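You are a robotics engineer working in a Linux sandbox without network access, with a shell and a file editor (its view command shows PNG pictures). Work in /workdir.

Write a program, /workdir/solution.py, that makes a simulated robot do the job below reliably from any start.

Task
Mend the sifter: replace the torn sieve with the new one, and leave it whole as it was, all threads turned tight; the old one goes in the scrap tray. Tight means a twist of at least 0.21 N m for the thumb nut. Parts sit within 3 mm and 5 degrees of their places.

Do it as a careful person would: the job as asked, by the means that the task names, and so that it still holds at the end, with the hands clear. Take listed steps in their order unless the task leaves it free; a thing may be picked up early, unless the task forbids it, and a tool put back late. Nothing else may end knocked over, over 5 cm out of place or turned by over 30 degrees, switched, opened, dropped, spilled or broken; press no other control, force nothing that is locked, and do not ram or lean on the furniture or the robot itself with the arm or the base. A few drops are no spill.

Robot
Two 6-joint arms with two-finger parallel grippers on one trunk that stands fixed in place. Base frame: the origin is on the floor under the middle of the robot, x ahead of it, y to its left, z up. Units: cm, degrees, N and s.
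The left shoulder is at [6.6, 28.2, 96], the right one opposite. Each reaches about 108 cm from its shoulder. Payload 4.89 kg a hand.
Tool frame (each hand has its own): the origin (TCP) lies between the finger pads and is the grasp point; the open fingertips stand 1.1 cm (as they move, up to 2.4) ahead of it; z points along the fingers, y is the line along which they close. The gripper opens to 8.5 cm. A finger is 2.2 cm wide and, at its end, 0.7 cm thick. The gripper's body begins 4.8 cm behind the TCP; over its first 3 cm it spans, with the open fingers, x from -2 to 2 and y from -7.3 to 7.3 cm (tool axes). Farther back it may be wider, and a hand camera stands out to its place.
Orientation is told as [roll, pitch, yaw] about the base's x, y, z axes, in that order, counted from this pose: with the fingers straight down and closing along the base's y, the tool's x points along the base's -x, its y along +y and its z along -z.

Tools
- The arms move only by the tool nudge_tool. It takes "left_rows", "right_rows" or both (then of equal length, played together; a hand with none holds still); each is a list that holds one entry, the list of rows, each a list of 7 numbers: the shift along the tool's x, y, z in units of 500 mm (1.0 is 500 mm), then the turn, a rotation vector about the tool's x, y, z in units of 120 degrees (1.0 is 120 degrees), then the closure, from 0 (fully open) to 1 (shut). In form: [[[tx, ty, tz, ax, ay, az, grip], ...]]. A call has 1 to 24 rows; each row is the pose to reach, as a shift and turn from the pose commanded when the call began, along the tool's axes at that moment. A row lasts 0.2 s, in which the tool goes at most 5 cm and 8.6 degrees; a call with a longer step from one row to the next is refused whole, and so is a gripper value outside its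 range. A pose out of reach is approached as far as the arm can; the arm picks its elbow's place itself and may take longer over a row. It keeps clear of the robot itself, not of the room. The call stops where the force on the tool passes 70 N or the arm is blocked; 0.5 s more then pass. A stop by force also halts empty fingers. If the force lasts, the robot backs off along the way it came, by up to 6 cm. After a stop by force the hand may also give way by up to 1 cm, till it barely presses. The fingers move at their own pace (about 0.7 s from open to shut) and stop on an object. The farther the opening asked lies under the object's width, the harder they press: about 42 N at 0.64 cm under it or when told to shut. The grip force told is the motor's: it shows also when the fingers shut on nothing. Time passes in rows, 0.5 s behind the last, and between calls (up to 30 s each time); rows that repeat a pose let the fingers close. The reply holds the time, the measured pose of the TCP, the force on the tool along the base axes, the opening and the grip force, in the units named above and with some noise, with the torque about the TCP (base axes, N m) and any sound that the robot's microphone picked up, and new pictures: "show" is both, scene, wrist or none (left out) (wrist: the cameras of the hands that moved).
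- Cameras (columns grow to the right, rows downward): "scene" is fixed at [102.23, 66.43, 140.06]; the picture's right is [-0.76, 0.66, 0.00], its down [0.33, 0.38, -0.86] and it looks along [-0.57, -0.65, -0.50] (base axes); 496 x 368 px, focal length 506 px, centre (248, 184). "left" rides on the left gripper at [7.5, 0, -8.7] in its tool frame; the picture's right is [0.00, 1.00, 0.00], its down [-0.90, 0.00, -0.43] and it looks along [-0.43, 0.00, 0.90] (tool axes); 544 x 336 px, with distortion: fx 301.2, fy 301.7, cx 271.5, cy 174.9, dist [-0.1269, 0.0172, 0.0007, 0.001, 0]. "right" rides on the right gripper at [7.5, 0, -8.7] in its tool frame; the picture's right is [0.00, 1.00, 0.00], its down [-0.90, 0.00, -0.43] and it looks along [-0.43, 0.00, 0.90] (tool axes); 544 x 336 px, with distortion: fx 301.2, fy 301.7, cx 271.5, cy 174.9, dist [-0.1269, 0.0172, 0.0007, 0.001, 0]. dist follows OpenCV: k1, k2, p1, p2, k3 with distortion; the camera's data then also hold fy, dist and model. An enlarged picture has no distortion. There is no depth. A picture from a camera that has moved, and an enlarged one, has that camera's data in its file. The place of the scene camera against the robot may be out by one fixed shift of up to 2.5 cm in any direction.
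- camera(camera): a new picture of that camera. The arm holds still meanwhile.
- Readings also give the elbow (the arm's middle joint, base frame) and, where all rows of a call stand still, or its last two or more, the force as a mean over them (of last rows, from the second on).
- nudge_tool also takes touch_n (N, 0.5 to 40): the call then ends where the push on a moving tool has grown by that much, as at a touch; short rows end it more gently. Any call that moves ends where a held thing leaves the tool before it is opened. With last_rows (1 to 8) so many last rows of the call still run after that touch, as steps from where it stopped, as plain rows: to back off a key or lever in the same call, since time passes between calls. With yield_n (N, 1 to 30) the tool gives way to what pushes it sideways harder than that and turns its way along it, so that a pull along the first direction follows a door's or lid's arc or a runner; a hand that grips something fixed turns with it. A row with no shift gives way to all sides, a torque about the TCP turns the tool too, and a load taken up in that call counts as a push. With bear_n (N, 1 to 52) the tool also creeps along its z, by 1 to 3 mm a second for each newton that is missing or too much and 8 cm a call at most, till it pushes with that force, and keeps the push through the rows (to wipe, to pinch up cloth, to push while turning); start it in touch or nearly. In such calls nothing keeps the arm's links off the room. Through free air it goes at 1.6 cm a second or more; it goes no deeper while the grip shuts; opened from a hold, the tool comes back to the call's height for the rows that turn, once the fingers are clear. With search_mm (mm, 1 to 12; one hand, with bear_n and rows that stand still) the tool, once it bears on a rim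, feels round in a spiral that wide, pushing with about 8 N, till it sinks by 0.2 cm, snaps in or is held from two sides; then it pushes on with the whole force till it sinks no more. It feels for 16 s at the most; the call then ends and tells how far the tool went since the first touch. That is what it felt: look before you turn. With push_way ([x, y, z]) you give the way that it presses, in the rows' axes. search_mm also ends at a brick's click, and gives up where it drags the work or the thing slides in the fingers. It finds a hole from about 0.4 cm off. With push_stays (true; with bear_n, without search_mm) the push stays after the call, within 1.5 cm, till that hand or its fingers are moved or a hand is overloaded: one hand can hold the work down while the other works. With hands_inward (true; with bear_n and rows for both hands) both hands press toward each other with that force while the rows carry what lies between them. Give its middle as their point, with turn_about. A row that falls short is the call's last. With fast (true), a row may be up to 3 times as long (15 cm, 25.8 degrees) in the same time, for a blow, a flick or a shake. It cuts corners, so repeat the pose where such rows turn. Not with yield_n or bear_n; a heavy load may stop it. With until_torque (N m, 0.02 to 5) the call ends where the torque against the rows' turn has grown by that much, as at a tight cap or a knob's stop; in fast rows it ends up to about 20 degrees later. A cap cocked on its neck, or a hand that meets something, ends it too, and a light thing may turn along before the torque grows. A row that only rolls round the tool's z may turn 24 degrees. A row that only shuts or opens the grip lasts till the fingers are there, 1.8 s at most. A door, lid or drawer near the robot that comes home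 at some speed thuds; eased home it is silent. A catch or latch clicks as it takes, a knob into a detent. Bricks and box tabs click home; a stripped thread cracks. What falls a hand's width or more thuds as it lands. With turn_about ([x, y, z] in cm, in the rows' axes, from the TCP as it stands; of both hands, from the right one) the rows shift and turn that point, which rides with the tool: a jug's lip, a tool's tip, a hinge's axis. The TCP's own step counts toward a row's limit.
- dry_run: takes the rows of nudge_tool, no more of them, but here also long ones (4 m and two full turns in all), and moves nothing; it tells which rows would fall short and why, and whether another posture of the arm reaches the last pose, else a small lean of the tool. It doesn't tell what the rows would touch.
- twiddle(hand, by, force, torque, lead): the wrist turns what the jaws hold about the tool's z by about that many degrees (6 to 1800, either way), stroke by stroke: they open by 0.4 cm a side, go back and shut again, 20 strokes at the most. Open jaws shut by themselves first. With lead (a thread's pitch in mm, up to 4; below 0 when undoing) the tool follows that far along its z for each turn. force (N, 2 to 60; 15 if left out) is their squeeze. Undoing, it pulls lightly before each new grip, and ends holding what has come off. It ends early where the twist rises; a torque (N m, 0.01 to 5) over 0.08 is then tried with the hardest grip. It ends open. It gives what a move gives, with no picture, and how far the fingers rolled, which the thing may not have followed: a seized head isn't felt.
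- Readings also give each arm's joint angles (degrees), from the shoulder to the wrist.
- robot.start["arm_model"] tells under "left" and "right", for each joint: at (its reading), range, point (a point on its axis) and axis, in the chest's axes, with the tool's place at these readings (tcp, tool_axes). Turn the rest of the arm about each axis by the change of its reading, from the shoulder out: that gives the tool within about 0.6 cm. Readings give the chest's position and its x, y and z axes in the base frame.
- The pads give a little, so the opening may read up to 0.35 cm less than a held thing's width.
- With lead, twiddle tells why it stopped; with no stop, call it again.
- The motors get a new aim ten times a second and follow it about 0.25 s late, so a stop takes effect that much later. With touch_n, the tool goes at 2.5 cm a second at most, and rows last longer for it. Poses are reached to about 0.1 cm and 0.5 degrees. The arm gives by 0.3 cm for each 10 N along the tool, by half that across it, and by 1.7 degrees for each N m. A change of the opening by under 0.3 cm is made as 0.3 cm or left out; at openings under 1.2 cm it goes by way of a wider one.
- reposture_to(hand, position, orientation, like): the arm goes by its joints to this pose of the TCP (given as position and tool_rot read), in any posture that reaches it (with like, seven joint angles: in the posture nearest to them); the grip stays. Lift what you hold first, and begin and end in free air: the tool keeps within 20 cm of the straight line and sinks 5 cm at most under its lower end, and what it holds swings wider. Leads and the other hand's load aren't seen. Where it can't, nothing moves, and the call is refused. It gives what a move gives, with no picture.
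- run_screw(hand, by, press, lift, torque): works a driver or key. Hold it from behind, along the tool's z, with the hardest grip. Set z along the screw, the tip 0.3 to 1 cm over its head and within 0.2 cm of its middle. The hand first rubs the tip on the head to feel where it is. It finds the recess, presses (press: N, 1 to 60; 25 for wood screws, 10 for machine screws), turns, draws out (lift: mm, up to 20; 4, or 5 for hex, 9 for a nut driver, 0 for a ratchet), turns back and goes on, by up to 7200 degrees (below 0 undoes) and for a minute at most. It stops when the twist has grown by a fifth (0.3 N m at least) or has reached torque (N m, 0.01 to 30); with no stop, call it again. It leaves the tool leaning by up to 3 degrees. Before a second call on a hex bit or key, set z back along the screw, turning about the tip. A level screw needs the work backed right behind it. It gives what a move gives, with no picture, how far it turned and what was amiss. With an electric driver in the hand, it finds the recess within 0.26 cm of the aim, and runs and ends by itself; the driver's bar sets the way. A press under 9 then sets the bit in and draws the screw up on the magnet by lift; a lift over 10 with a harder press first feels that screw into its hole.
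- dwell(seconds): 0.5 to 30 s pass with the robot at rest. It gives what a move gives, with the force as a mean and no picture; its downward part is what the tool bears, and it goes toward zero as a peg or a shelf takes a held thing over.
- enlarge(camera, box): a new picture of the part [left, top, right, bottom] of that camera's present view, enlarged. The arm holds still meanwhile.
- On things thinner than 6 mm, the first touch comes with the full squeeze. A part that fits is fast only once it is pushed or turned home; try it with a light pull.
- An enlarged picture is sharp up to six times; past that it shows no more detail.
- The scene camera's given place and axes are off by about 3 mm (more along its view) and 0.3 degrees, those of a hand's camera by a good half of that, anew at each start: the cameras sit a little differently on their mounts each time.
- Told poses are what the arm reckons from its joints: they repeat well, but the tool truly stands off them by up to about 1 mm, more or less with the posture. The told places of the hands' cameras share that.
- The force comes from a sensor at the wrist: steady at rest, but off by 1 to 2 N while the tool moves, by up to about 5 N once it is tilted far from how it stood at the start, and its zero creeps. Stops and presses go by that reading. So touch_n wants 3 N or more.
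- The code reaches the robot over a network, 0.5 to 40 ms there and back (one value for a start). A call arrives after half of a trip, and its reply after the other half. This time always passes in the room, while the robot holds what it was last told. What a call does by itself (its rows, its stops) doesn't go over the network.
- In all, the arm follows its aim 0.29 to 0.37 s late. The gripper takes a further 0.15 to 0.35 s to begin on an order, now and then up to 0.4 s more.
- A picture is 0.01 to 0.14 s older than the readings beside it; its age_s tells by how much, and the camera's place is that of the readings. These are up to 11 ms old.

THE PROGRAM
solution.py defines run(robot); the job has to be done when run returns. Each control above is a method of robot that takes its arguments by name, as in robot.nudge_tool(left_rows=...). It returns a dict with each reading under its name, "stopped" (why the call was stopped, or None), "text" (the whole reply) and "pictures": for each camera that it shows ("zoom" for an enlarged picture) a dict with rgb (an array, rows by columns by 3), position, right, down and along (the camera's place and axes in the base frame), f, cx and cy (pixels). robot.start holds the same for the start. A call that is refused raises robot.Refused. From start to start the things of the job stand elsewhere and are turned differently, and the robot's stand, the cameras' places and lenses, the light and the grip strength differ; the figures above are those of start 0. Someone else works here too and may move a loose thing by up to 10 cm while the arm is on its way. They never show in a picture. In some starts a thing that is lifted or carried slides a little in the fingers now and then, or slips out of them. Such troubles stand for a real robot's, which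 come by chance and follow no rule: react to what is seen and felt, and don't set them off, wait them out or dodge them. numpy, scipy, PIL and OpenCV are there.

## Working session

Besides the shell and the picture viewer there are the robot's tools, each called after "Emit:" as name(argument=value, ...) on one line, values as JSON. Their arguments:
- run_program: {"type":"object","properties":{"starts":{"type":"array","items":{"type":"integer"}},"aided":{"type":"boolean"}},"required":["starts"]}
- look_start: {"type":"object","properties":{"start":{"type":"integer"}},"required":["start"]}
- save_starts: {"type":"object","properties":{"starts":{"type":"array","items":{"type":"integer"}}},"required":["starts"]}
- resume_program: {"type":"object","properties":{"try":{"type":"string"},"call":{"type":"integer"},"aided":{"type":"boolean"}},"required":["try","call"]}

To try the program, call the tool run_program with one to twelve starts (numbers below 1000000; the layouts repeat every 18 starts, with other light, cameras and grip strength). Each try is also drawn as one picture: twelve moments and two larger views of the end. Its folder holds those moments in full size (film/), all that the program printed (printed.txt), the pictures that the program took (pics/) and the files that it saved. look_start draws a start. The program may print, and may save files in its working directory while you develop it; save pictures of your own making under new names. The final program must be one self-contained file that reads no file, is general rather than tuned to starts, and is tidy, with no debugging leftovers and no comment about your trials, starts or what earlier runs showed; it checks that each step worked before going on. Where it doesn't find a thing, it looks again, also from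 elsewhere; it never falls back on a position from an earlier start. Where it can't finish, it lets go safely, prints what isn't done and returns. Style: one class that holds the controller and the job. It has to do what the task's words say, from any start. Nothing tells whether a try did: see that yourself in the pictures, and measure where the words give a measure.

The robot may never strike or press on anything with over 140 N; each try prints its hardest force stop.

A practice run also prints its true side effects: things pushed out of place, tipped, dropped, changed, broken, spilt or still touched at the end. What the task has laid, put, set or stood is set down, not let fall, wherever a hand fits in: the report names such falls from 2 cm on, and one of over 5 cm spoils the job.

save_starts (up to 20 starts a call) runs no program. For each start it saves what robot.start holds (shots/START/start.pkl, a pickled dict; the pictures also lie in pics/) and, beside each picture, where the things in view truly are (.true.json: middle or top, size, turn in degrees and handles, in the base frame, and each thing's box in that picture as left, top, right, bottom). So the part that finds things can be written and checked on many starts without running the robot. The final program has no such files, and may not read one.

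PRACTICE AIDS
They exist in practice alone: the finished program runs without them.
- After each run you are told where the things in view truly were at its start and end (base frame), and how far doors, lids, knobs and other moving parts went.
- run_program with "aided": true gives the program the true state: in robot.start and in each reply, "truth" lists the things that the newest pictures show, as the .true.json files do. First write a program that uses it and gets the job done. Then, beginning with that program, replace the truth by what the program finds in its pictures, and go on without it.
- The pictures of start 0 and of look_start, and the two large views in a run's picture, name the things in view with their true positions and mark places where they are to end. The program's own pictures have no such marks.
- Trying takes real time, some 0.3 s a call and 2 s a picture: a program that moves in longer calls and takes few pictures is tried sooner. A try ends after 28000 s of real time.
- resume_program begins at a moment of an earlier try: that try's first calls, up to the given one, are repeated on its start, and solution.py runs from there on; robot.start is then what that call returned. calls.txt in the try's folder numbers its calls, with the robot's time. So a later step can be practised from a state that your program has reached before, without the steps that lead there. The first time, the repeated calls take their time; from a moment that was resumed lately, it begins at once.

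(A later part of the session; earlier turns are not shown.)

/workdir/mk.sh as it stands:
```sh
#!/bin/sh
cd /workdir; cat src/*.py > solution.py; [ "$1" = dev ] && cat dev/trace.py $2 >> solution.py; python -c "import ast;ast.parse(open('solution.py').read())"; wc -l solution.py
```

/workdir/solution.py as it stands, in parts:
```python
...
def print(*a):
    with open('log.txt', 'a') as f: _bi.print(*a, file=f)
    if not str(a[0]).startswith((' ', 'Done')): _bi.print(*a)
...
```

```bash
cd /workdir; cat src/6_motion.py src/7_vision.py src/8_geom.py
```

```text
    # ---- Motion

    def _use(self, arm):
        if arm is not self.arm:
            self._travel(self.arm.home)
            self.arm = arm

    def _travel(self, goal, opening=None):
        """Go to a pose over everything on the way, turning the way that the wrist allows."""
        hand = self._hand()
        start, end = self._values(hand), self._values(goal)
        first, last = self._posture(self.arm, hand), self._posture(self.arm, goal)
        turn = last.twist - first.twist + last.heading - first.heading
        end[5] = start[5] + turn + self._wrap(end[5] - start[5] - turn)
        step = 3.0 if self.held else 4.5
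        count = math.ceil(max(norm((end - start)[:3]) / step, norm((end - start)[3:]) / 7.5, 1))
        path = [self._within_reach(self._pose(*values), 0.15)
                for values in np.linspace(start, end, count + 1)]
        if path[0][2, 3] > start[2] + 1.0:
            self._follow(path[:1], step, hold=0)
        if opening and not self.held:
            self.arm.opening = opening
        if stopped := self._follow([*path[1:], goal], step, hold=2):
            raise InterruptedError(stopped)

    def _follow(self, path, step=4.0, hold=1, **options):
        """Go straight from the measured pose through the given ones. Returns why it stopped."""
        hand, poses = self._hand(), []
        for start, end in itertools.pairwise([hand, *path]):
            shift = (end - start)[:3, 3]
            turn = Rotation.from_matrix(start[:3, :3].T @ end[:3, :3]).as_rotvec()
            count = math.ceil(max(norm(shift) / step, math.degrees(norm(turn)) / 8) - 0.02)
            for share in np.linspace(0, 1, max(count, 1) + 1)[1:]:
                pose = self._pose(*shift * share) @ start
                pose[:3, :3] = start[:3, :3] @ Rotation.from_rotvec(turn * share).as_matrix()
                poses.append(inv(hand) @ pose)
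        return self._play(poses + poses[-1:] * hold, **options)

    def _set_opening(self, opening):
        self.arm.opening = opening
        self._play([np.eye(4)] * 2)

    def _play(self, poses, **options):
        """Move through poses given in the hand's own frame. Returns why it stopped, if it did."""
        origin, closure = np.eye(4), 1 - self.arm.opening / FULL_OPENING
        for first in range(0, len(poses), 24):
            rows, turn = [], np.zeros(3)
            for pose in poses[first:first + 24]:
                local = TOOL_AXES @ inv(origin) @ pose @ TOOL_AXES
                last, turn = turn, Rotation.from_matrix(local[:3, :3]).as_rotvec(degrees=True)
                if norm(turn - last) > 180:
                    turn *= 1 - 360 / norm(turn)
                rows.append(np.r_[local[:3, 3] / 50, turn / 120, closure].round(7).tolist())
            origin = pose
            self.state = self.robot.nudge_tool(**{f"{self.arm.name}_rows": [rows]}, **options)
            if self.held and not self._grips(self.held):
                part, self.held = self.held, None
                part.pose, part.mounted, part.lost = self._hand(), False, True
                raise InterruptedError(f"the {part.name} has slipped out of the fingers")
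            if self.state["stopped"]:
                break
        return self.state["stopped"]

    def _reading(self, name):
        return self.state[f"{self.arm.name}_{name}"]

    def _hand(self):
        return self._pose(*self._reading("position"), *self._reading("tool_rot"))

    # ---- Pictures

    def _picture(self, points=None, hide_held=True):
        """A picture from the working hand's camera, enlarged round the given points if it pays."""
        arm, hand = self.arm, self._hand()
        camera = self._camera(arm.lens, hand @ arm.mount, hand)
        size = np.array(camera.free.shape[::-1])
        pixels = np.array([(0, 0), size]) if points is None else self._project(camera, points)
        low, high = (pixels.min(0) - 6).clip(0, size - 40), (pixels.max(0) + 6).clip(40, size)
        if all(high - low < 0.75 * size):
            box = np.r_[low, np.maximum(high, low + 40)].astype(int).tolist()
            picture = self.robot.enlarge(camera=arm.name, box=box)["pictures"]["zoom"]
        else:
            picture = self.robot.camera(camera=arm.name)["pictures"][arm.name]
        view = self._camera(picture, self._camera_pose(picture), hand, hide_held)
        if arm.gains is None:
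            arm.gains = self._white_balance(camera, arm.lens["rgb"])
        rgb = np.float32(picture["rgb"] / 255 * arm.gains).clip(0, 1)
        view.image = rgb / rgb.mean()
        view.hsv = cv2.cvtColor(cv2.GaussianBlur(rgb, (0, 0), 1.2), cv2.COLOR_RGB2HSV)
        view.hsv[..., 0] = self._wrap(view.hsv[..., 0])
        view.glare = (picture["rgb"].max(-1) > 250) & (view.free > 0)
        return view

    @staticmethod
    def _white_balance(view, rgb):
        """The gains that give the open fingers in a wide picture their true colour."""
        pixels = rgb[cv2.dilate(view.free, np.ones((15, 15), np.uint8)) == 0]
        gains = FINGER_COLOUR / pixels[pixels.sum(1) <= np.percentile(pixels.sum(1), 80)].mean(0)
        return gains / gains.mean()

    @staticmethod
    def _camera_pose(picture):
        pose = np.eye(4)
        pose[:3] = np.c_[picture["right"], picture["down"], picture["along"], picture["position"]]
        return pose

    def _camera(self, lens, told, hand, hide_held=True):
        """A calibrated camera, with a mask of what the fingers and their load leave free."""
        view = SimpleNamespace(
            pose=told if self.arm.correction is None else told @ self.arm.correction,
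            focal=np.array([lens["f"], lens.get("fy", lens["f"])]),
            centre=np.array([lens["cx"], lens["cy"]]), dist=lens.get("dist", np.zeros(5)),
            free=np.ones(lens["rgb"].shape[:2], np.uint8))
        inner = self._reading("grip_width") / 2
        tip = FINGERTIP - (inner / 3.9) ** 3
        for side in (-1, 1):
            for half, ys, zs in ((1.15, (inner - 0.05, inner + 1.0), (-tip, 2.0)),
                                 (1.3, (inner + 0.3, inner + 2.0), (0.8, 3.0)),
                                 (1.5, (inner + 0.8, 7.5), (3.0, 5.0))):
                box = [(x, side * y, z) for x in (-half, half) for y in ys for z in zs]
                self._mask(view, self._apply(hand, box))
        if self.held and hide_held:
            self._mask(view, self._apply(hand @ inv(self.grip), self._hull(self.held.shape, 0.2)))
        return view

    def _centre_of(self, view, z):
        """The place at a height that the middle of a picture shows."""
        return self._along_ray(view, self._pose(*view.pose[:3, 3] + view.pose[:3, 2]), z)

    def _along_ray(self, view, pose, z):
        """A pose moved along the line of sight to a height."""
        ray = pose[:3, 3] - view.pose[:3, 3]
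        return self._pose(*ray * (z - pose[2, 3]) / ray[2]) @ pose

    def _at_known_height(self, view, shape, pose, z):
        """A fitted pose moved to a height, along the line of sight to what shows of the thing."""
        shown = self._outline(view, shape, pose)[2]
        middle = self._pose(*shape.edges[0][shown].sum(0) / max(shown.sum(), 1))
        return self._along_ray(view, pose @ middle, (pose @ middle - pose)[2, 3] + z) @ inv(middle)

    def _mask(self, view, points):
        outline = cv2.convexHull(np.int32(self._project(view, points).clip(-9999, 9999)))
        cv2.fillConvexPoly(view.free, outline, 0)

    @staticmethod
    def _project(view, points):
        local = (points - view.pose[:3, 3]) @ view.pose[:3, :3]
        depth = np.maximum(local[..., 2], 0.5)
        x, y = local[..., 0] / depth, local[..., 1] / depth
        k1, k2, p1, p2, k3 = view.dist
        r2 = x * x + y * y
        radial = 1 + r2 * (k1 + r2 * (k2 + r2 * k3))
        return view.centre + view.focal * np.stack(
            [x * radial + 2 * p1 * x * y + p2 * (r2 + 2 * x * x),
             y * radial + 2 * p2 * x * y + p1 * (r2 + 2 * y * y)], axis=-1)

    @staticmethod
    def _sample(image, pixels):
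        """Values of an image at the given pixels, and zero outside it."""
        grid = np.float32(pixels).clip(-9, 9999).reshape(-1, 2)
        padded = np.resize(grid, (len(grid) // 1024 + 1, 1024, 2))
        values = cv2.remap(np.float32(image), padded, None, cv2.INTER_LINEAR)
        return values.reshape(-1, *image.shape[2:])[:len(grid)].reshape(
            pixels.shape[:-1] + image.shape[2:])

    @staticmethod
    def _coloured(view, colour):
        return (cv2.inRange(view.hsv, *np.float32(colour)) > 0) & (view.free > 0)

    @staticmethod
    def _scale(view, pose):
        """Pixels to a centimetre at a place."""
        return view.focal[0] / math.dist(view.pose[:3, 3], pose[:3, 3])

    @staticmethod
    def _gradients(view, blur):
        """The colour gradients to the right and downward, scaled to the height of a step."""
        image = cv2.GaussianBlur(view.image, (0, 0), blur)
        return [cv2.Sobel(image, -1, *order, scale=blur * 0.31) for order in ((1, 0), (0, 1))]

    def _edge_strength(self, gradients, pixels, normals, length=0.0):
        """Squared contrast across the given normals, and in all directions together.

        Taking the mean over a length of each edge leaves out fine patterns like a sieve's mesh.
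        """
        along = normals[..., ::-1] * (1, -1)
        stretch = np.array([pixels + t * along for t in np.linspace(-0.5, 0.5, 7 if length else 1)
                            * length])
        gx, gy = (self._sample(gradient, stretch).mean(0) for gradient in gradients)
        across = gx * normals[..., :1] + gy * normals[..., 1:]
        return (across ** 2).mean(-1), (gx ** 2 + gy ** 2).mean(-1)

    def _outline(self, view, shape, poses):
        """Pixels, normals and visibility of a shape's edge points at one pose or at many."""
        points = self._apply(poses, shape.edges[0])
        tangents, facing = (part @ poses[..., :3, :3].swapaxes(-1, -2) for part in shape.edges[1:])
        pixels = self._project(view, points)
        along = self._project(view, points + 0.01 * tangents) - pixels
        normals = along[..., ::-1] * (1, -1) / (norm(along, axis=-1)[..., None] + 1e-9)
        shown = (facing * (view.pose[:3, 3] - points)).sum(-1) >= 0
        return pixels, normals, shown & (self._sample(view.free, pixels) > 0.99)

    def _fit(self, view, shape, start, freedom, slack=None):
        """Pull a shape onto a picture's edges.

        freedom gives the expected error of start along and about its own axes (zero holds it).
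        Returns the pose and the share of the outline that the picture bears out.
        """
        scale, free = self._scale(view, start), np.flatnonzero(freedom)
        gradients = self._gradients(view, max(0.8, 0.02 * scale))
        noise, prior = max(0.6, 0.02 * scale), np.diag(np.take(freedom, free) ** -2.0)
        change, probe = np.zeros(6), np.diag([0.01] * 3 + [0.1] * 3)
        for shrink in (1.0, 1.0, 0.7, 0.5, 0.35, 0.25, 0.25):
            reach = max(2.5, (slack or 2 * shape.step) * scale * shrink)
            pose = start @ self._pose(*change)
            pixels, normals, shown = self._outline(view, shape, pose)
            offsets = np.arange(-math.ceil(reach) - 1, math.ceil(reach) + 2)
            across, total = self._edge_strength(
                gradients, pixels[:, None] + offsets[:, None] * normals[:, None], normals[:, None],
                2 * shape.step * scale)
            height = np.sqrt(across)
            before, middle, after = height[:, :-2], height[:, 1:-1], height[:, 2:]
            peaks = (middle > before) & (middle >= after) & (across > 0.7 * total)[:, 1:-1]
            merit = peaks * np.minimum(middle, 0.4) * np.exp(-(offsets[1:-1] / reach) ** 2)
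            best = np.arange(len(pixels)), merit.argmax(1)
            bend = np.minimum(before - 2 * middle + after, -1e-9)[best]
            error = offsets[1:-1][best[1]] + ((before - after)[best] / (2 * bend)).clip(-1, 1)
            strength = middle[best] * peaks[best] * shown
            weight = strength ** 2 / (strength ** 2 + 0.01) / (1 + (2.5 * error / reach) ** 2)
            weight *= 20 / len(pixels) / noise ** 2
            nudged = np.array([start @ self._pose(*(change + probe[k])) for k in free])
            moved = self._project(view, self._apply(nudged, shape.edges[0])) - pixels
            slope = (moved * normals).sum(-1) / probe[free, free][:, None]
            change[free] += np.linalg.solve((slope * weight) @ slope.T + prior,
                                            (slope * weight) @ error - prior @ change[free])
        borne_out = (strength > 0.04) & (np.abs(error) < max(1.2, 0.07 * scale))
        return start @ self._pose(*change), borne_out.sum() / max(shown.sum(), 0.5 * len(shown))

    def _detect(self, view, shape, near, reach, askew=False):
        """Things of a shape within reach of a pose, the clearest first.

        They are taken to have its height and tilt, unless they may lie askew.
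        """
        found, turn = [], 5.0 if shape.period else 0
        for start, step in self._candidates(view, shape, near, reach, askew):
            z = start[2, 3]
            starts = [self._along_ray(view, start, z + error)
                      for error in ((0, -0.6, 0.6) if self.arm.correction is None else (0,))]
            if askew and shape is self.shapes["nut on edge"]:
                starts.append(start @ self._pose(x=-0.7, yaw=180))
            pose, support = self._best_fit(view, shape, starts, (1, 1, 0.3, 0, 0, turn), 2 * step)
            found.append((self._at_known_height(view, shape, pose, z), support))
            if askew:
                fit = start, 0.0
                for spread in (1.0, 0.6, 0.4, 0.25)[:4 if reach < 3 else 2]:
                    starts = [self._along_ray(view, fit[0], fit[0][2, 3] + 1.3 * spread * rise)
                              @ self._pose(0, 0, 0, *np.multiply(tilt, spread))
                              for rise in (0, 1, -1) for tilt in TILTS]
                    fit = self._best_fit(view, shape, starts, (1, 1, 1.5, 10, 10, turn),
                                         3 * step * spread)
                lead = 0.1 if abs(fit[0][2, 3] - z) < 0.5 else 0.0
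                on_table = math.isclose(z, TABLE + shape.height)
                if fit[1] > support + (lead if on_table else -0.03) and fit[0][2, 2] > 0.56:
                    found[-1] = fit
        return sorted((fit for fit in found if fit[1] >= GLIMPSED), key=lambda fit: -fit[1])

    def _best_fit(self, view, shape, starts, freedom, slack=None):
        """The best fit from several starts, of which the first is the likeliest.

        A middling fit may have caught on a neighbouring edge, so it is shaken a little.
        """
        def best(fits):
            return max(fits, key=lambda fit: fit[1] + 0.04 * (fit is fits[0]))

        fit = best([self._fit(view, shape, start, freedom, slack) for start in starts])
        shakes = self._ring(shape.step, count=6)[0] if 0.4 < fit[1] < 0.88 else []
        return best([fit] + [self._fit(view, shape, fit[0] @ self._pose(*shake), freedom,
                                       0.6 * shape.step) for shake in shakes])

    def _candidates(self, view, shape, near, reach, askew):
        """The poses on a grid round a pose that suit a picture best, and the grid's step."""
        step = max(shape.step, 1.2 / self._scale(view, near), reach / 130)
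        line = np.arange(-reach, reach + step, step)
        shifts = np.stack(np.meshgrid(line, line, [0]), axis=-1).reshape(-1, 3)
        if askew and (shape.radius < 4 or reach == HEAP_REACH):
            shifts = shifts[self._sample(self.table_room, (near[:3, 3] + shifts)[:, :2]
                                         - MAP_CORNER) > 0]
        coloured = self._coloured(view, shape.colour) | view.glare
        gradients = self._gradients(view, max(0.8, 0.6 * step * self._scale(view, near)))
        scores, best = np.full(len(shifts), -1.0), np.zeros((len(shifts), 4, 4))
        for attitude in self._attitudes(shape, reach, askew):
            probes = shifts[:, None] + self._apply(near @ attitude, shape.probes)
            colour = self._sample(coloured, self._project(view, probes)).mean(1)
            likely = np.flatnonzero(colour > 0.6)
            for first in range(0, len(likely), 4000):
                batch = likely[first:first + 4000]
                poses = np.tile(near @ attitude, (len(batch), 1, 1))
                poses[:, :3, 3] += shifts[batch]
                pixels, normals, shown = self._outline(view, shape, poses)
                across, total = self._edge_strength(gradients, pixels, normals)
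                score = ((2 * across - total) / (total + 0.02) * shown).mean(1)
                better = score > scores[batch]
                best[batch[better]], scores[batch[better]] = poses[better], score[better]
        for _ in range(6):
            if scores.max(initial=0) < 0.1:
                break
            index = scores.argmax()
            yield best[index], step
            scores[norm(shifts - shifts[index], axis=1) < 0.5 * shape.radius + step] = -1

    def _attitudes(self, shape, reach, askew):
        """The turns in which to look for a shape, and for a lost sieve or lid the tilts too."""
        step = 30 // (shape.radius + max(shape.centres))
        turns = min(shape.period / 2, 180 if askew else 6 * reach) // step
        for turn in np.arange(-turns, turns + 1):
            yield self._pose(yaw=turn * step)
        if askew and reach == HEAP_REACH and shape.radius > 4:
            for tilt, yaw in itertools.product((25, 45), range(0, 360, 20)):
                angle = math.radians(tilt)
                rise = shape.radius * math.sin(angle) - shape.height * (1 - math.cos(angle))
                yield self._pose(z=rise, pitch=tilt, yaw=yaw)

    # ---- Geometry

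    @staticmethod
    def _pose(x=0.0, y=0.0, z=0.0, roll=0.0, pitch=0.0, yaw=0.0):
        pose = np.eye(4)
        pose[:3, :3] = Rotation.from_euler("xyz", (roll, pitch, yaw), degrees=True).as_matrix()
        pose[:3, 3] = x, y, z
        return pose

    @staticmethod
    def _values(pose):
        """The six numbers that _pose takes."""
        return np.r_[pose[:3, 3], Rotation.from_matrix(pose[:3, :3]).as_euler("xyz", degrees=True)]

    @staticmethod
    def _apply(pose, points):
        return np.asarray(points) @ pose[..., :3, :3].swapaxes(-1, -2) + pose[..., None, :3, 3]

    @staticmethod
    def _apart(first, second):
        """Level distance between two poses."""
        return math.dist(first[:2, 3], second[:2, 3])

    @staticmethod
    def _wrap(angle):
        return (angle + 180.0) % 360.0 - 180.0

    @staticmethod
    def _at_height(pose, z):
        pose = pose.copy()
        pose[2, 3] = z
        return pose

    def _with_yaw(self, pose, yaw):
        """An upright pose at the same place."""
        return self._pose(*pose[:3, 3], yaw=yaw)

    @staticmethod
    def _ring(radius, z=0.0, count=36, x=0.0, facing=0):
        """Points, tangents and the side from which each shows (outward 1, inward -1, any 0)."""
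        angle = np.linspace(0, 2 * np.pi, count, endpoint=False) + 0.1
        out = np.c_[np.cos(angle), np.sin(angle), np.zeros(count)]
        return np.array([out * radius + (x, 0, z), np.cross((0, 0, 1), out), out * facing])

    @staticmethod
    def _rectangle(half_x, half_y, corner, spacing):
        """The straight parts of a level rectangle, laid out as in _ring."""
        rows = []
        for along, length, width in (((1, 0, 0), half_x, half_y), ((0, 1, 0), half_y, half_x)):
            along, across = np.array(along), np.cross((0, 0, 1), along)
            for t in np.linspace(corner - length, length - corner, round(2 * length / spacing)):
                rows += [(along * t + across * side, along, (0, 0, 0)) for side in (-width, width)]
        return np.array(rows).swapaxes(0, 1)

    def _make_shapes(self):
        """What each kind of thing looks like, the room that it takes and how it is gripped."""
        ring, rectangle = self._ring, self._rectangle

        def shape(edges, probes, colour, step, radius, height, period=0, centres=(0.0,), **more):
            return SimpleNamespace(
                edges=np.concatenate(edges, axis=1), probes=probes[0], colour=colour, step=step,
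                radius=radius, height=height, period=period, centres=centres, **more)

        def nut(edges, probes, height, depth, period=0, **lie):
            return shape(edges, probes, GREY, 0.12, 1.5, height, period, pinch=(0.0, depth),
                         width=2.95, squeeze=2.6, opening=4.6, lie=self._pose(**lie))

        rim = [ring(5.02, 0, 48), ring(4.76, 0, 48), ring(4.68, -3.15, 48, facing=-1)]
        wall = dict(pinch=(4.85, -1.25), width=0.4, squeeze=0.0, opening=2.5)
        tip = [ring(0.275, 0, 24), ring(0.4, -0.125, 24, facing=-1)]
        holes = [ring(0.48, 0, 24, x) for x in (-ROD_OFFSET, ROD_OFFSET)]
        arcs = [ring(radius, z, facing=1) @ self._pose(pitch=-90)[:3, :3]
                for radius, z in ((1.49, 0.2), (1.49, -0.9), (0.9, -1.4))]
        ends = [np.array([[(x, y, 0)], [(1, 0, 0)], [(0, 0, 0)]]) for y in (-1.49, 1.49)
                for x in np.linspace(-0.75, 0.05, 6)]
        for edge in arcs + ends:
            edge[0] -= (0, 0, 1.49)
        return {
            "nut": nut([ring(1.49), ring(0.415, 0, 24), ring(1.47, -1.1, 24, facing=1)],
                       ring(0.95, 0, 8), 1.6, -0.6),
            "nut on edge": nut(arcs + ends, ring(0.4, -0.1, 8, -0.35), 2.98, -1.49, 360,
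                               x=0.2, z=-1.49, pitch=90),
            "upturned nut": nut([ring(1.49, -0.5), ring(0.9), ring(0.42, -0.1, 24),
                                 ring(1.47, -1.6, 24, facing=1)],
                                ring(0.95, -0.3, 8), 1.6, -0.75, z=-1.6, pitch=180),
            "bar": shape([rectangle(9.5, 1.3, 0.3, 0.8), *holes], ring(0.6, 0, 6), PALE, 0.25,
                         2.0, 1.4, 180, (-8.0, -4.0, 0.0, 4.0, 8.0),
                         pinch=(0.0, -0.5), width=2.65, squeeze=2.15, opening=4.6),
            "lid": shape([ring(1.47, -0.05), ring(4.88, -2.1), ring(5.03, -2.25)],
                         ring(0.8, 0, 8), GREY, 0.2, 5.05, 3.0,
                         pinch=(0.0, -0.8), width=3.0, squeeze=2.5, opening=4.8),
            "sieve": shape(rim, ring(1.5, -3.0, 8), GREY, 0.2, 5.0, 3.9, **wall),
            "torn sieve": shape(rim, ring(2.5, -3.0, 8), DULL, 0.2, 5.0, 3.9, **wall),
            "tray": shape([rectangle(7.5, 7.5, 1.5, 1.0)], ring(3.5, -2.6, 8), RED, 0.4,
                          9.5, 3.0, 90),
            "bare rod": shape([*tip, ring(0.76, -2.3, 24)], ring(0.1, 0, 3), GREY, 0.06, 0.8, 2.3),
            "rod in bar": shape([*tip, ring(0.5, -0.9, 24, facing=1)], ring(0.1, 0, 3), GREY,
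                                0.06, 0.8, 0.9),
        }

    def _hull(self, shape, margin):
        """Points round the top and the bottom of a shape, in its own frame."""
        return np.concatenate([self._ring(shape.radius + margin, z, 12, x)[0]
                               for x in shape.centres for z in (0.0, -shape.height)])


def run(robot):
    SifterMender(robot).run()
```

```bash
cd /workdir; cat /tmp/bm.py; python /tmp/bm.py 048 046 2>&1 | tail -60; cat dev/trace.py
```

```text
import sys; sys.path.insert(0,'/workdir/dev')
from off import *
import re
inv=np.linalg.inv; np.set_printoptions(precision=2,suppress=True,linewidth=170,sign=' ')
def P(s): return m._pose(*map(float,re.findall(r'-?[\d.]+',s)))
def tru(run,n,name,near=None):
    for k in (n,n-1,n+1,n-2,n+2,n-3):
        try: t=load(run,k).d['truth']
        except Exception: continue
        for x in t or []:
            if x['name']==name and 'centre' in x: return np.array(x['centre']),x['yaw']
    return None,None
rows=[]
for d in sorted(glob.glob('/workdir/runs/037*')+glob.glob('/workdir/runs/04[68]*')):
    run=os.path.basename(d); L=open(d+'/log.txt').read().split('\n')
    i0=[i for i,l in enumerate(L) if 'CK' in l and 'put on the clamp' in l]
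    if not i0: continue
    sight=None; rods=[]
    for i in range(i0[0],len(L)):
        l=L[i]
        if ' bar <' in l and 'detect' in l and '((' in l: sight=(int(re.search(r'view(\d+)',l).group(1)),P(l.split('((<')[1].split('>')[0]))
        if 'bare rod' in l and '((' in l: rods.append((int(re.search(r'view(\d+)',l).group(1)),P(l.split('((<')[1].split('>')[0])))
        if 'GAUGE' in l and 'bias' in l: hand0=load(run,int(re.search(r' v(\d+)',l).group(1))).d['hand']; bias=P(l.split('bias')[1]); cum=np.eye(4)
        elif 'GAUGE' in l and 'set_down' not in L[i+1]: gn=int(re.search(r' v(\d+)',l).group(1)); ch=P(l.split('<')[1].split('>')[0])
        if 'set_down' in l and ' 95.10' in l:
            aim=P(l.split('(<')[1].split('>')[0]); h=P(l.split('<')[2].split('>')[0]); res=float(re.search(r'-> (-?[\d.]+)',l).group(1))
            tb,_=tru(run,sight[0],'clamp bar'); ts,ty=tru(run,gn,'sifter stand'); st=(rods[-1][1]+rods[-2][1])/2
            eb=(sight[1][:2,3]-tb[:2])@hand0[:2,:2]; es=(st[:2,3]-ts[:2])@h[:2,:2]
            va=load(run,rods[-1][0]).d['hand']; vb=load(run,rods[-2][0]).d['hand']
            print(run[-4:],'MISS' if res>.48 else '    ','aim %5.2f'%((aim[:2,3]-st[:2,3])@h[:2,0]),'bar err',eb,'stand err',es,'gauge',m._values(ch)[[0,1,2,4,5]],'tot %5.2f'%(es[0]-eb[0]+(aim[:2,3]-st[:2,3])@h[:2,0]-m._values(ch)[0]),'len %.2f'%m._apart(rods[-1][1],rods[-2][1]),'dyaw %4.0f %4.0f'%tuple(m._wrap(m._values(v)[5]-m._values(h)[5]) for v in (va,vb)))
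            if res<.48: break
3018      aim  0.00 bar err [-0.11 -0.12] stand err [-0.14 -0.12] gauge [ 0.01  0.01  0.05  0.3   0.  ] tot -0.04 len 16.08 dyaw    0    0
3020      aim -0.01 bar err [ 0.02 -0.06] stand err [ 0.08 -0.03] gauge [ 0.05 -0.04 -0.54  0.7   0.  ] tot  0.00 len 16.01 dyaw    0    0
3023      aim -0.00 bar err [-0.03  0.01] stand err [-0.02  0.03] gauge [ 0.06 -0.04  0.03  0.5  -0.1 ] tot -0.05 len 15.99 dyaw  -30    0
3024      aim -0.00 bar err [-0.07  0.06] stand err [ 0.01 -0.03] gauge [ 0.08 -0.04  0.01  0.7  -0.1 ] tot  0.00 len 15.97 dyaw   -0   -1
3025      aim  0.00 bar err [-0.09 -0.27] stand err [-0.23 -0.07] gauge [-0.07  0.03 -0.04  0.4  -0.1 ] tot -0.06 len 15.99 dyaw   -1   -1
3026      aim -0.00 bar err [-0.14  0.  ] stand err [-0.03  0.02] gauge [ 0.07  0.04 -0.    1.    0.  ] tot  0.04 len 16.04 dyaw   -0   -0
3027 MISS aim  0.00 bar err [-0.09 -0.09] stand err [-0.19 -0.04] gauge [ 0.03  0.06  0.07  0.    0.  ] tot -0.12 len 16.04 dyaw    1    1
3027      aim  0.15 bar err [-0.09 -0.09] stand err [-0.18 -0.03] gauge [ 0.    0.03  0.02  0.   -0.1 ] tot  0.07 len 16.01 dyaw    0   -0
3028      aim -0.01 bar err [-0.18  0.01] stand err [-0.08  0.05] gauge [-0.   -0.02 -0.02  0.3  -0.1 ] tot  0.09 len 15.99 dyaw    0    0
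3029      aim  0.00 bar err [-0.13  0.07] stand err [-0.05  0.08] gauge [ 0.1  -0.02 -0.27  0.9   0.2 ] tot -0.02 len 16.00 dyaw    0    0
3031      aim  0.01 bar err [ 0.03 -0.01] stand err [-0.05  0.04] gauge [-0.07 -0.02 -0.09  0.3  -0.1 ] tot -0.00 len 16.02 dyaw   -2   -1
3032 MISS aim  0.00 bar err [-0.18 -0.04] stand err [-0.    0.06] gauge [ 0.06 -0.08  0.01  0.9   0.1 ] tot  0.12 len 15.99 dyaw    1    1
3032 MISS aim  0.15 bar err [-0.18 -0.04] stand err [ 0.02  0.07] gauge [ 0.03  0.01 -0.04  0.3   0.1 ] tot  0.32 len 15.99 dyaw    0    0
3032      aim -0.15 bar err [-0.18 -0.04] stand err [ 0.    0.06] gauge [ 0.05 -0.02 -0.27  0.2   0.  ] tot -0.02 len 16.03 dyaw    0    0
3030      aim  0.01 bar err [-0.17 -0.02] stand err [-0.02 -0.1 ] gauge [ 0.   -0.1  -0.08  0.3   0.  ] tot  0.16 len 16.01 dyaw    0    0
5006      aim  0.00 bar err [-0.03  0.03] stand err [ 0.01  0.04] gauge [ 0.    0.01 -0.06 -0.8  -0.1 ] tot  0.04 len 16.01 dyaw    0    0
5035      aim -0.01 bar err [-0.17 -0.03] stand err [-0.06  0.03] gauge [-0.03 -0.08  0.01 -0.9   0.  ] tot  0.13 len 16.02 dyaw   -0   -0
5062      aim -0.00 bar err [-0.16 -0.06] stand err [ 0.03 -0.06] gauge [ 0.06  0.02 -0.18  0.8   0.  ] tot  0.13 len 15.98 dyaw    0    0
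5067      aim -0.00 bar err [ 0.05  0.06] stand err [ 0.07 -0.04] gauge [ 0.01  0.11 -0.06 -0.5  -0.1 ] tot  0.01 len 16.02 dyaw    1    1
5107      aim  0.00 bar err [-0.11  0.03] stand err [-0.05  0.03] gauge [ 0.04  0.04 -0.02 -0.4  -0.2 ] tot  0.03 len 15.97 dyaw    0    0
5114      aim -0.00 bar err [-0.04 -0.01] stand err [-0.02  0.05] gauge [ 0.08  0.03  0.    0.7   0.  ] tot -0.06 len 16.00 dyaw    0    0
5152      aim -0.01 bar err [-0.14 -0.07] stand err [-0.05  0.08] gauge [ 0.02  0.03 -0.15  1.1  -0.1 ] tot  0.07 len 15.93 dyaw    0    0
3033      aim  0.00 bar err [-0.13  0.06] stand err [ 0.03  0.11] gauge [-0.09 -0.05 -0.47 -0.7  -0.1 ] tot  0.25 len 15.98 dyaw    0    0
3034 MISS aim  0.00 bar err [ 0.02 -0.07] stand err [-0.04 -0.15] gauge [-0.07  0.01  0.02  0.4   0.  ] tot  0.01 len 16.00 dyaw    1    1
3034      aim  0.16 bar err [ 0.02 -0.07] stand err [-0.04 -0.12] gauge [-0.03  0.02 -0.   -1.1   0.1 ] tot  0.13 len 16.04 dyaw    0    0
3035      aim  0.00 bar err [-0.04  0.02] stand err [ 0.1 -0. ] gauge [ 0.09 -0.01  0.04  0.1   0.1 ] tot  0.05 len 16.04 dyaw   60    0
3036 MISS aim  0.01 bar err [-0.18  0.1 ] stand err [-0.08  0.08] gauge [-0.    0.01  0.03  0.6  -0.1 ] tot  0.11 len 16.02 dyaw   -1   -1
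3036 MISS aim  0.15 bar err [-0.18  0.1 ] stand err [-0.08  0.09] gauge [ 0.11  0.06  0.09  4.7  -0.6 ] tot  0.14 len 16.02 dyaw   -1   -1
3036 MISS aim -0.15 bar err [-0.18  0.1 ] stand err [-0.09  0.08] gauge [ 0.01  0.01  0.02  0.2   0.  ] tot -0.06 len 16.02 dyaw   -0   -0
3036      aim -0.00 bar err [-0.17  0.06] stand err [-0.08  0.08] gauge [ 0.02  0.03 -0.09  0.5   0.  ] tot  0.07 len 16.03 dyaw    0    0
3037      aim -0.00 bar err [-0.09 -0.05] stand err [-0.03  0.05] gauge [-0.01 -0.02 -0.06 -0.3  -0.1 ] tot  0.07 len 15.96 dyaw    0    0
3038      aim  0.00 bar err [-0.06  0.07] stand err [-0.04  0.04] gauge [ 0.07  0.02 -0.1  -0.3   0.  ] tot -0.05 len 15.98 dyaw    0    0
3039      aim -0.00 bar err [-0.2 -0.1] stand err [ 0.  -0.1] gauge [ 0.02  0.07 -0.06 -0.3  -0.1 ] tot  0.18 len 16.02 dyaw    0    0
3040 MISS aim -0.00 bar err [-0.08  0.01] stand err [ 0.07  0.08] gauge [ 0.05  0.01 -0.05  0.4   0.  ] tot  0.10 len 15.97 dyaw   -1   -1
3040 MISS aim  0.15 bar err [-0.08  0.01] stand err [ 0.06  0.15] gauge [ 0.01  0.01 -0.02  0.2  -0.1 ] tot  0.28 len 15.97 dyaw    0    0
3040      aim -0.15 bar err [-0.08  0.01] stand err [ 0.04  0.16] gauge [ 0.01 -0.01 -0.01  0.1  -0.  ] tot -0.04 len 15.95 dyaw    0    0
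3041      aim -0.00 bar err [-0.09 -0.02] stand err [-0.15 -0.07] gauge [ 0.   -0.02  0.03  1.   -0.  ] tot -0.06 len 15.98 dyaw  -30    0
3042 MISS aim  0.00 bar err [-0.16 -0.06] stand err [-0.01  0.08] gauge [-0.01  0.04 -0.01  0.6  -0.1 ] tot  0.16 len 15.98 dyaw   -1   -1
3042      aim  0.14 bar err [-0.16 -0.06] stand err [-0.02  0.09] gauge [ 0.11  0.06  0.35  4.5  -0.6 ] tot  0.17 len 15.97 dyaw   -1   -1
3043      aim -0.00 bar err [-0.08 -0.04] stand err [-0.02 -0.01] gauge [-0.04  0.05 -0.09  0.8   0.  ] tot  0.10 len 16.00 dyaw    0    0
3044 MISS aim  0.00 bar err [-0.15  0.03] stand err [-0.02  0.18] gauge [-0.03  0.   -0.03 -1.2   0.  ] tot  0.17 len 16.02 dyaw    0    0
3044      aim -0.15 bar err [-0.15  0.03] stand err [-0.02  0.18] gauge [-0.02  0.04 -0.01  0.    0.  ] tot  0.01 len 16.04 dyaw   -0   -0


# ======== dev tracer ========
import pickle as _pk, time as _tm, traceback as _tb
import builtins as _bi
def print(*a):
    with open('log.txt', 'a') as f: _bi.print(*a, file=f)
    if not str(a[0]).startswith((' ', 'Done')): _bi.print(*a)
_N = [0]; _D = [0]; _TR = {}
def _f(m, a):
    if isinstance(a, np.ndarray) and a.shape == (4, 4):
        v = m._values(a); return '<%.2f %.2f %.2f|%.1f %.1f %.1f>' % tuple(v)
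    if isinstance(a, SimpleNamespace):
        if hasattr(a, 'name'): return a.name
        if hasattr(a, 'edges'): return [k for k, v in m.shapes.items() if v is a][0]
        if hasattr(a, 'low'): return '%s[%.0f,%.0f]' % (a.arm.name, a.low, a.high)
        return 'view%s' % getattr(a, 'n', '')
    if isinstance(a, (list, tuple)): return '(' + ','.join(_f(m, b) for b in a[:3]) + ')'
    if isinstance(a, (float, np.floating)): return '%.2f' % a
    return str(a)[:70]
def _wrapm(name, extra=None):
    old = getattr(SifterMender, name)
    def new(m, *a, **k):
        r = old(m, *a, **k)
        print('  %6.1f c%d %s(%s) -> %s %s' % (m.state['time'], m.robot.calls, name[1:], ' '.join(_f(m, b) for b in a), _f(m, r), extra(m) if extra else ''))
        return r
    setattr(SifterMender, name, new)
def _st(m):
    return '%s F%s T%s w%.2f/%.0f' % (_f(m, m._hand()), m._reading('contact_force'), m._reading('ft_torque')[2], m._reading('grip_width'), m._reading('grip_force'))
for _n in ('_close_on', '_turn', '_lower', '_set_down', '_lift', '_is_caught', '_regrip'): _wrapm(_n, _st)
_wrapm('_detect'); _wrapm('_release', _st); _wrapm('_confirm'); _wrapm('_set_stand'); _wrapm('_tip_over')
_wrapm('_reserve', lambda m: [_f(m, t.spot) for t in m.things if t.spot is not None][-9:] if 0 else '')
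_wrapm('_calibrate', lambda m: np.round(m._values(m.arm.correction), 3))
_og = SifterMender._gauge
def _gauge(m, resting=False):
    g = m.grip; fits = []; of = m._fit
    m._fit = lambda *a, **k: (fits.append(of(*a, **k)), fits[-1])[1]
    ok = _og(m, resting); del m._fit
    print('  %6.1f GAUGE %s %s q%.2f/%.2f w%.2f v%d %s' % (m.state['time'], m.held.name, _f(m, g @ inv(m.grip)), fits[0][1], max(f[1] for f in fits), m._reading('grip_width'), _N[0] - 1, 'bias' + _f(m, m.bias) if resting else ''))
    return ok
SifterMender._gauge = _gauge
_op = SifterMender._picture
def _picture(m, points=None, hide_held=True):
    v = _op(m, points, hide_held); v.n = _N[0]; _N[0] += 1
    _pk.dump(dict(pic=m.robot.pic, gains=m.arm.gains, pose=v.pose, free=v.free, hand=m._hand(), arm=m.arm.name, cal=m.arm.correction is not None, held=m.held and m.held.name, grip=m.grip, width=m._reading('grip_width'), truth=m.robot.truth), open('v%03d.pkl' % v.n, 'wb'))
    return v
SifterMender._picture = _picture
_od = SifterMender._detect
def _detect(m, view, shape, near, reach, askew=False):
    r = _od(m, view, shape, near, reach, askew)
    _TR.setdefault('det', []).append((view.n, _f(m, shape), near, reach, r)); _pk.dump(_TR, open('trace.pkl', 'wb'))
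    return r
SifterMender._detect = _detect
_oa = SifterMender._attempt
def _attempt(m, title, *a):
    d = {k: v for k, v in vars(m).items() if k != 'robot'}
    _pk.dump(d, open('ck%d.pkl' % m.robot.calls, 'wb')); print('  CK', m.robot.calls, title)
    return _oa(m, title, *a)
SifterMender._attempt = _attempt
def _restore(robot, path):
    m = SifterMender.__new__(SifterMender); d = _pk.load(open(path, 'rb')); vars(m).update(d)
    m.robot = _R(robot); m.robot.calls = int(path.split('ck')[-1][:-4]); m.state = {**m.state, **robot.start}
    old, m.shapes = m.shapes, m._make_shapes()
    m.bias = np.eye(4); m.snags = []
    for a in m.arms: a.gains = getattr(a, 'gains', np.ones(3))
    for t in m.things:
        k = [k for k, v in old.items() if v is t.shape][0]; t.shape = m.shapes[k]; t.lost = False; t.misses = 0
        t.lies = [m.shapes[n] for n in (NUT_LIES if 'nut' in k else [k])]
    return m
def _tru(m, *names):
    return ' '.join('%s(%s y%d t%d)' % (x['name'].split()[0][:5], ' '.join(map(str, x['centre'])), x['yaw'], x['tilt']) for x in _TR['truth'][-1][2] if 'centre' in x and any(n in x['name'] for n in names))
class _R:
    def __init__(s, r): s.r = r; s.start = r.start; s.Refused = r.Refused; s.calls = 0; s.truth = None
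    def __getattr__(s, n):
        def call(**k):
            o = getattr(s.r, n)(**k); s.calls += 1
            if o.get('pictures'): s.pic = list(o['pictures'].values())[0]; s.truth = o.get('truth')
            if o.get('truth'): _TR.setdefault('truth', []).append((s.calls, {k: v for k, v in o.items() if k.endswith(('_position', '_tool_rot', 'contact_force', 'ft_torque', 'grip_width')) or k == 'time'}, o['truth']))
            odd = [l for l in o['text'].split('\n') if not l.startswith(('right_', 'left_', 'chest', 'time', 'left joints', 'right joints')) and 'as was asked' not in l and 'amount asked' not in l]
            if odd and n == 'nudge_tool': print('      c%d NOTE' % s.calls, [l[:200] for l in odd])
            return o
        return call
_os = SifterMender._search
def _search(m, t):
    k = {'cla': 'clamp', 'lid': 'sieve lid', 'tor': 'torn', 'upp': 'red', 'new': 'new', 'scr': 'tray'}.get(t.name[:3], 'nut'); t0 = _tm.time(); n0 = _N[0]
    try: _os(m, t)
    finally: print('  FOUND' if not t.lost else '  NOTFOUND', t.name, _f(m, t.shape), _f(m, t.pose), 'views %d-%d' % (n0, _N[0] - 1), '%.0fs' % (_tm.time() - t0), _tru(m, k) if 'truth' in _TR else '')
SifterMender._search = _search
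def run(robot):
    m = SifterMender(_R(robot))
    try: m.run()
    except Exception: print(_tb.format_exc())
    _TR.update(room=m.table_room); _pk.dump(_TR, open('trace.pkl', 'wb'))
```

```bash
cd /workdir; ./mk.sh; awk 'length>100{print FILENAME": "FNR}' solution.py; python - <<'E'
import ast,re,collections
s=open('solution.py').read(); t=ast.parse(s)
names=collections.Counter(re.findall(r'[A-Za-z_][A-Za-z_0-9]*',s))
for n in ast.walk(t):
    if isinstance(n,ast.FunctionDef):
        if names[n.name]<2: print('unused fn',n.name)
        loads={x.id for x in ast.walk(n) if isinstance(x,ast.Name) and isinstance(x.ctx,ast.Load)}
        for x in ast.walk(n):
            if isinstance(x,ast.Name) and isinstance(x.ctx,ast.Store) and x.id not in loads and x.id!='_': print('unused local',n.name,x.id)
        for a in n.args.args:
            if a.arg not in loads and a.arg!='self': print('unused arg',n.name,a.arg)
for n in t.body:
    if isinstance(n,ast.Assign):
        for x in ast.walk(n.targets[0]):
            if isinstance(x,ast.Name) and names[x.id]<2: print('unused const',x.id)
print(re.findall(r'.*(?:truth|open\(|pickle|trial|debug|TODO).*',s))
E
grep -l "Giving up\|Traceback" runs/04*/printed.txt runs/04*/log.txt 2>/dev/null; ls runs | tail -15; cat dev/rep.py
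```

```text
1388 solution.py
unused fn __init__
unused local _survey sightings
unused local _survey sightings
[]
046_start5114
046_start5152
047_start3027
048_start3033
048_start3034
048_start3035
048_start3036
048_start3037
048_start3038
048_start3039
048_start3040
048_start3041
048_start3042
048_start3043
048_start3044
"""short report on runs: messages, weak detections, odd gauges, moved things"""
import sys,re,pickle,glob,os,numpy as np
for pat in sys.argv[1:]:
  for d in sorted(glob.glob(f'/workdir/runs/{pat}*')):
    L=open(d+'/log.txt').read().split('\n'); out=[]
    for l in L:
        l2=l.strip().replace('0.0 0.0 ','')
        if l.startswith(('Trying','Giving','Trace','While')) or 'NOTE' in l or 'FOUND' in l or 'DROP' in l or 'tip_over' in l: out.append(l2[:200])
        elif 'GAUGE' in l:
            v=[float(x) for x in re.findall(r'-?\d+\.\d+',l.split('<')[1])]
            if max(map(abs,v[:3]))>.28 or max(map(abs,v[3:6]))>1.8 or v[7]<.76: out.append(l2)
        elif ' detect(' in l and not re.search(r' (35 False|14 False|9 False|True)\) ->',l):
            q=re.findall(r'>,([\d.]+)\)',l)
            if not q or float(q[0])<.74: out.append(l2[:130])
        elif ' set_down(' in l:
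            g=float(re.search(r'-> (-?[\d.]+)',l).group(1))
            if abs(g)>.22: out.append(l2[:130])
        elif 'calibrate(' in l: out.append(l2.split('-> None')[1])
    tw=re.findall(r'twist of ([\d.]+)','\n'.join(L)); print('==',os.path.basename(d),'done',sum(l.startswith('Done') for l in L),'twist',tw)
    for o in out[:int(os.environ.get('N',25))]: print('  ',o)
    T=pickle.load(open(d+'/trace.pkl','rb')).get('truth',[]); last={}
    for c,t,tr in T:
        for x in tr:
            if 'centre' in x and x['name'] not in ('thumb nut','banana leaf'):
                p=np.array(x['centre']); n=x['name']
                if n in last and abs(p[2]-last[n][0][2])<.15 and abs(x['foot_top_z'][0]-76)<.12 and np.hypot(*(p-last[n][0])[:2])>1.2: print('   MOVED',n,last[n],p,c,x['yaw'])
                last[n]=(p,c,x['yaw'])
```

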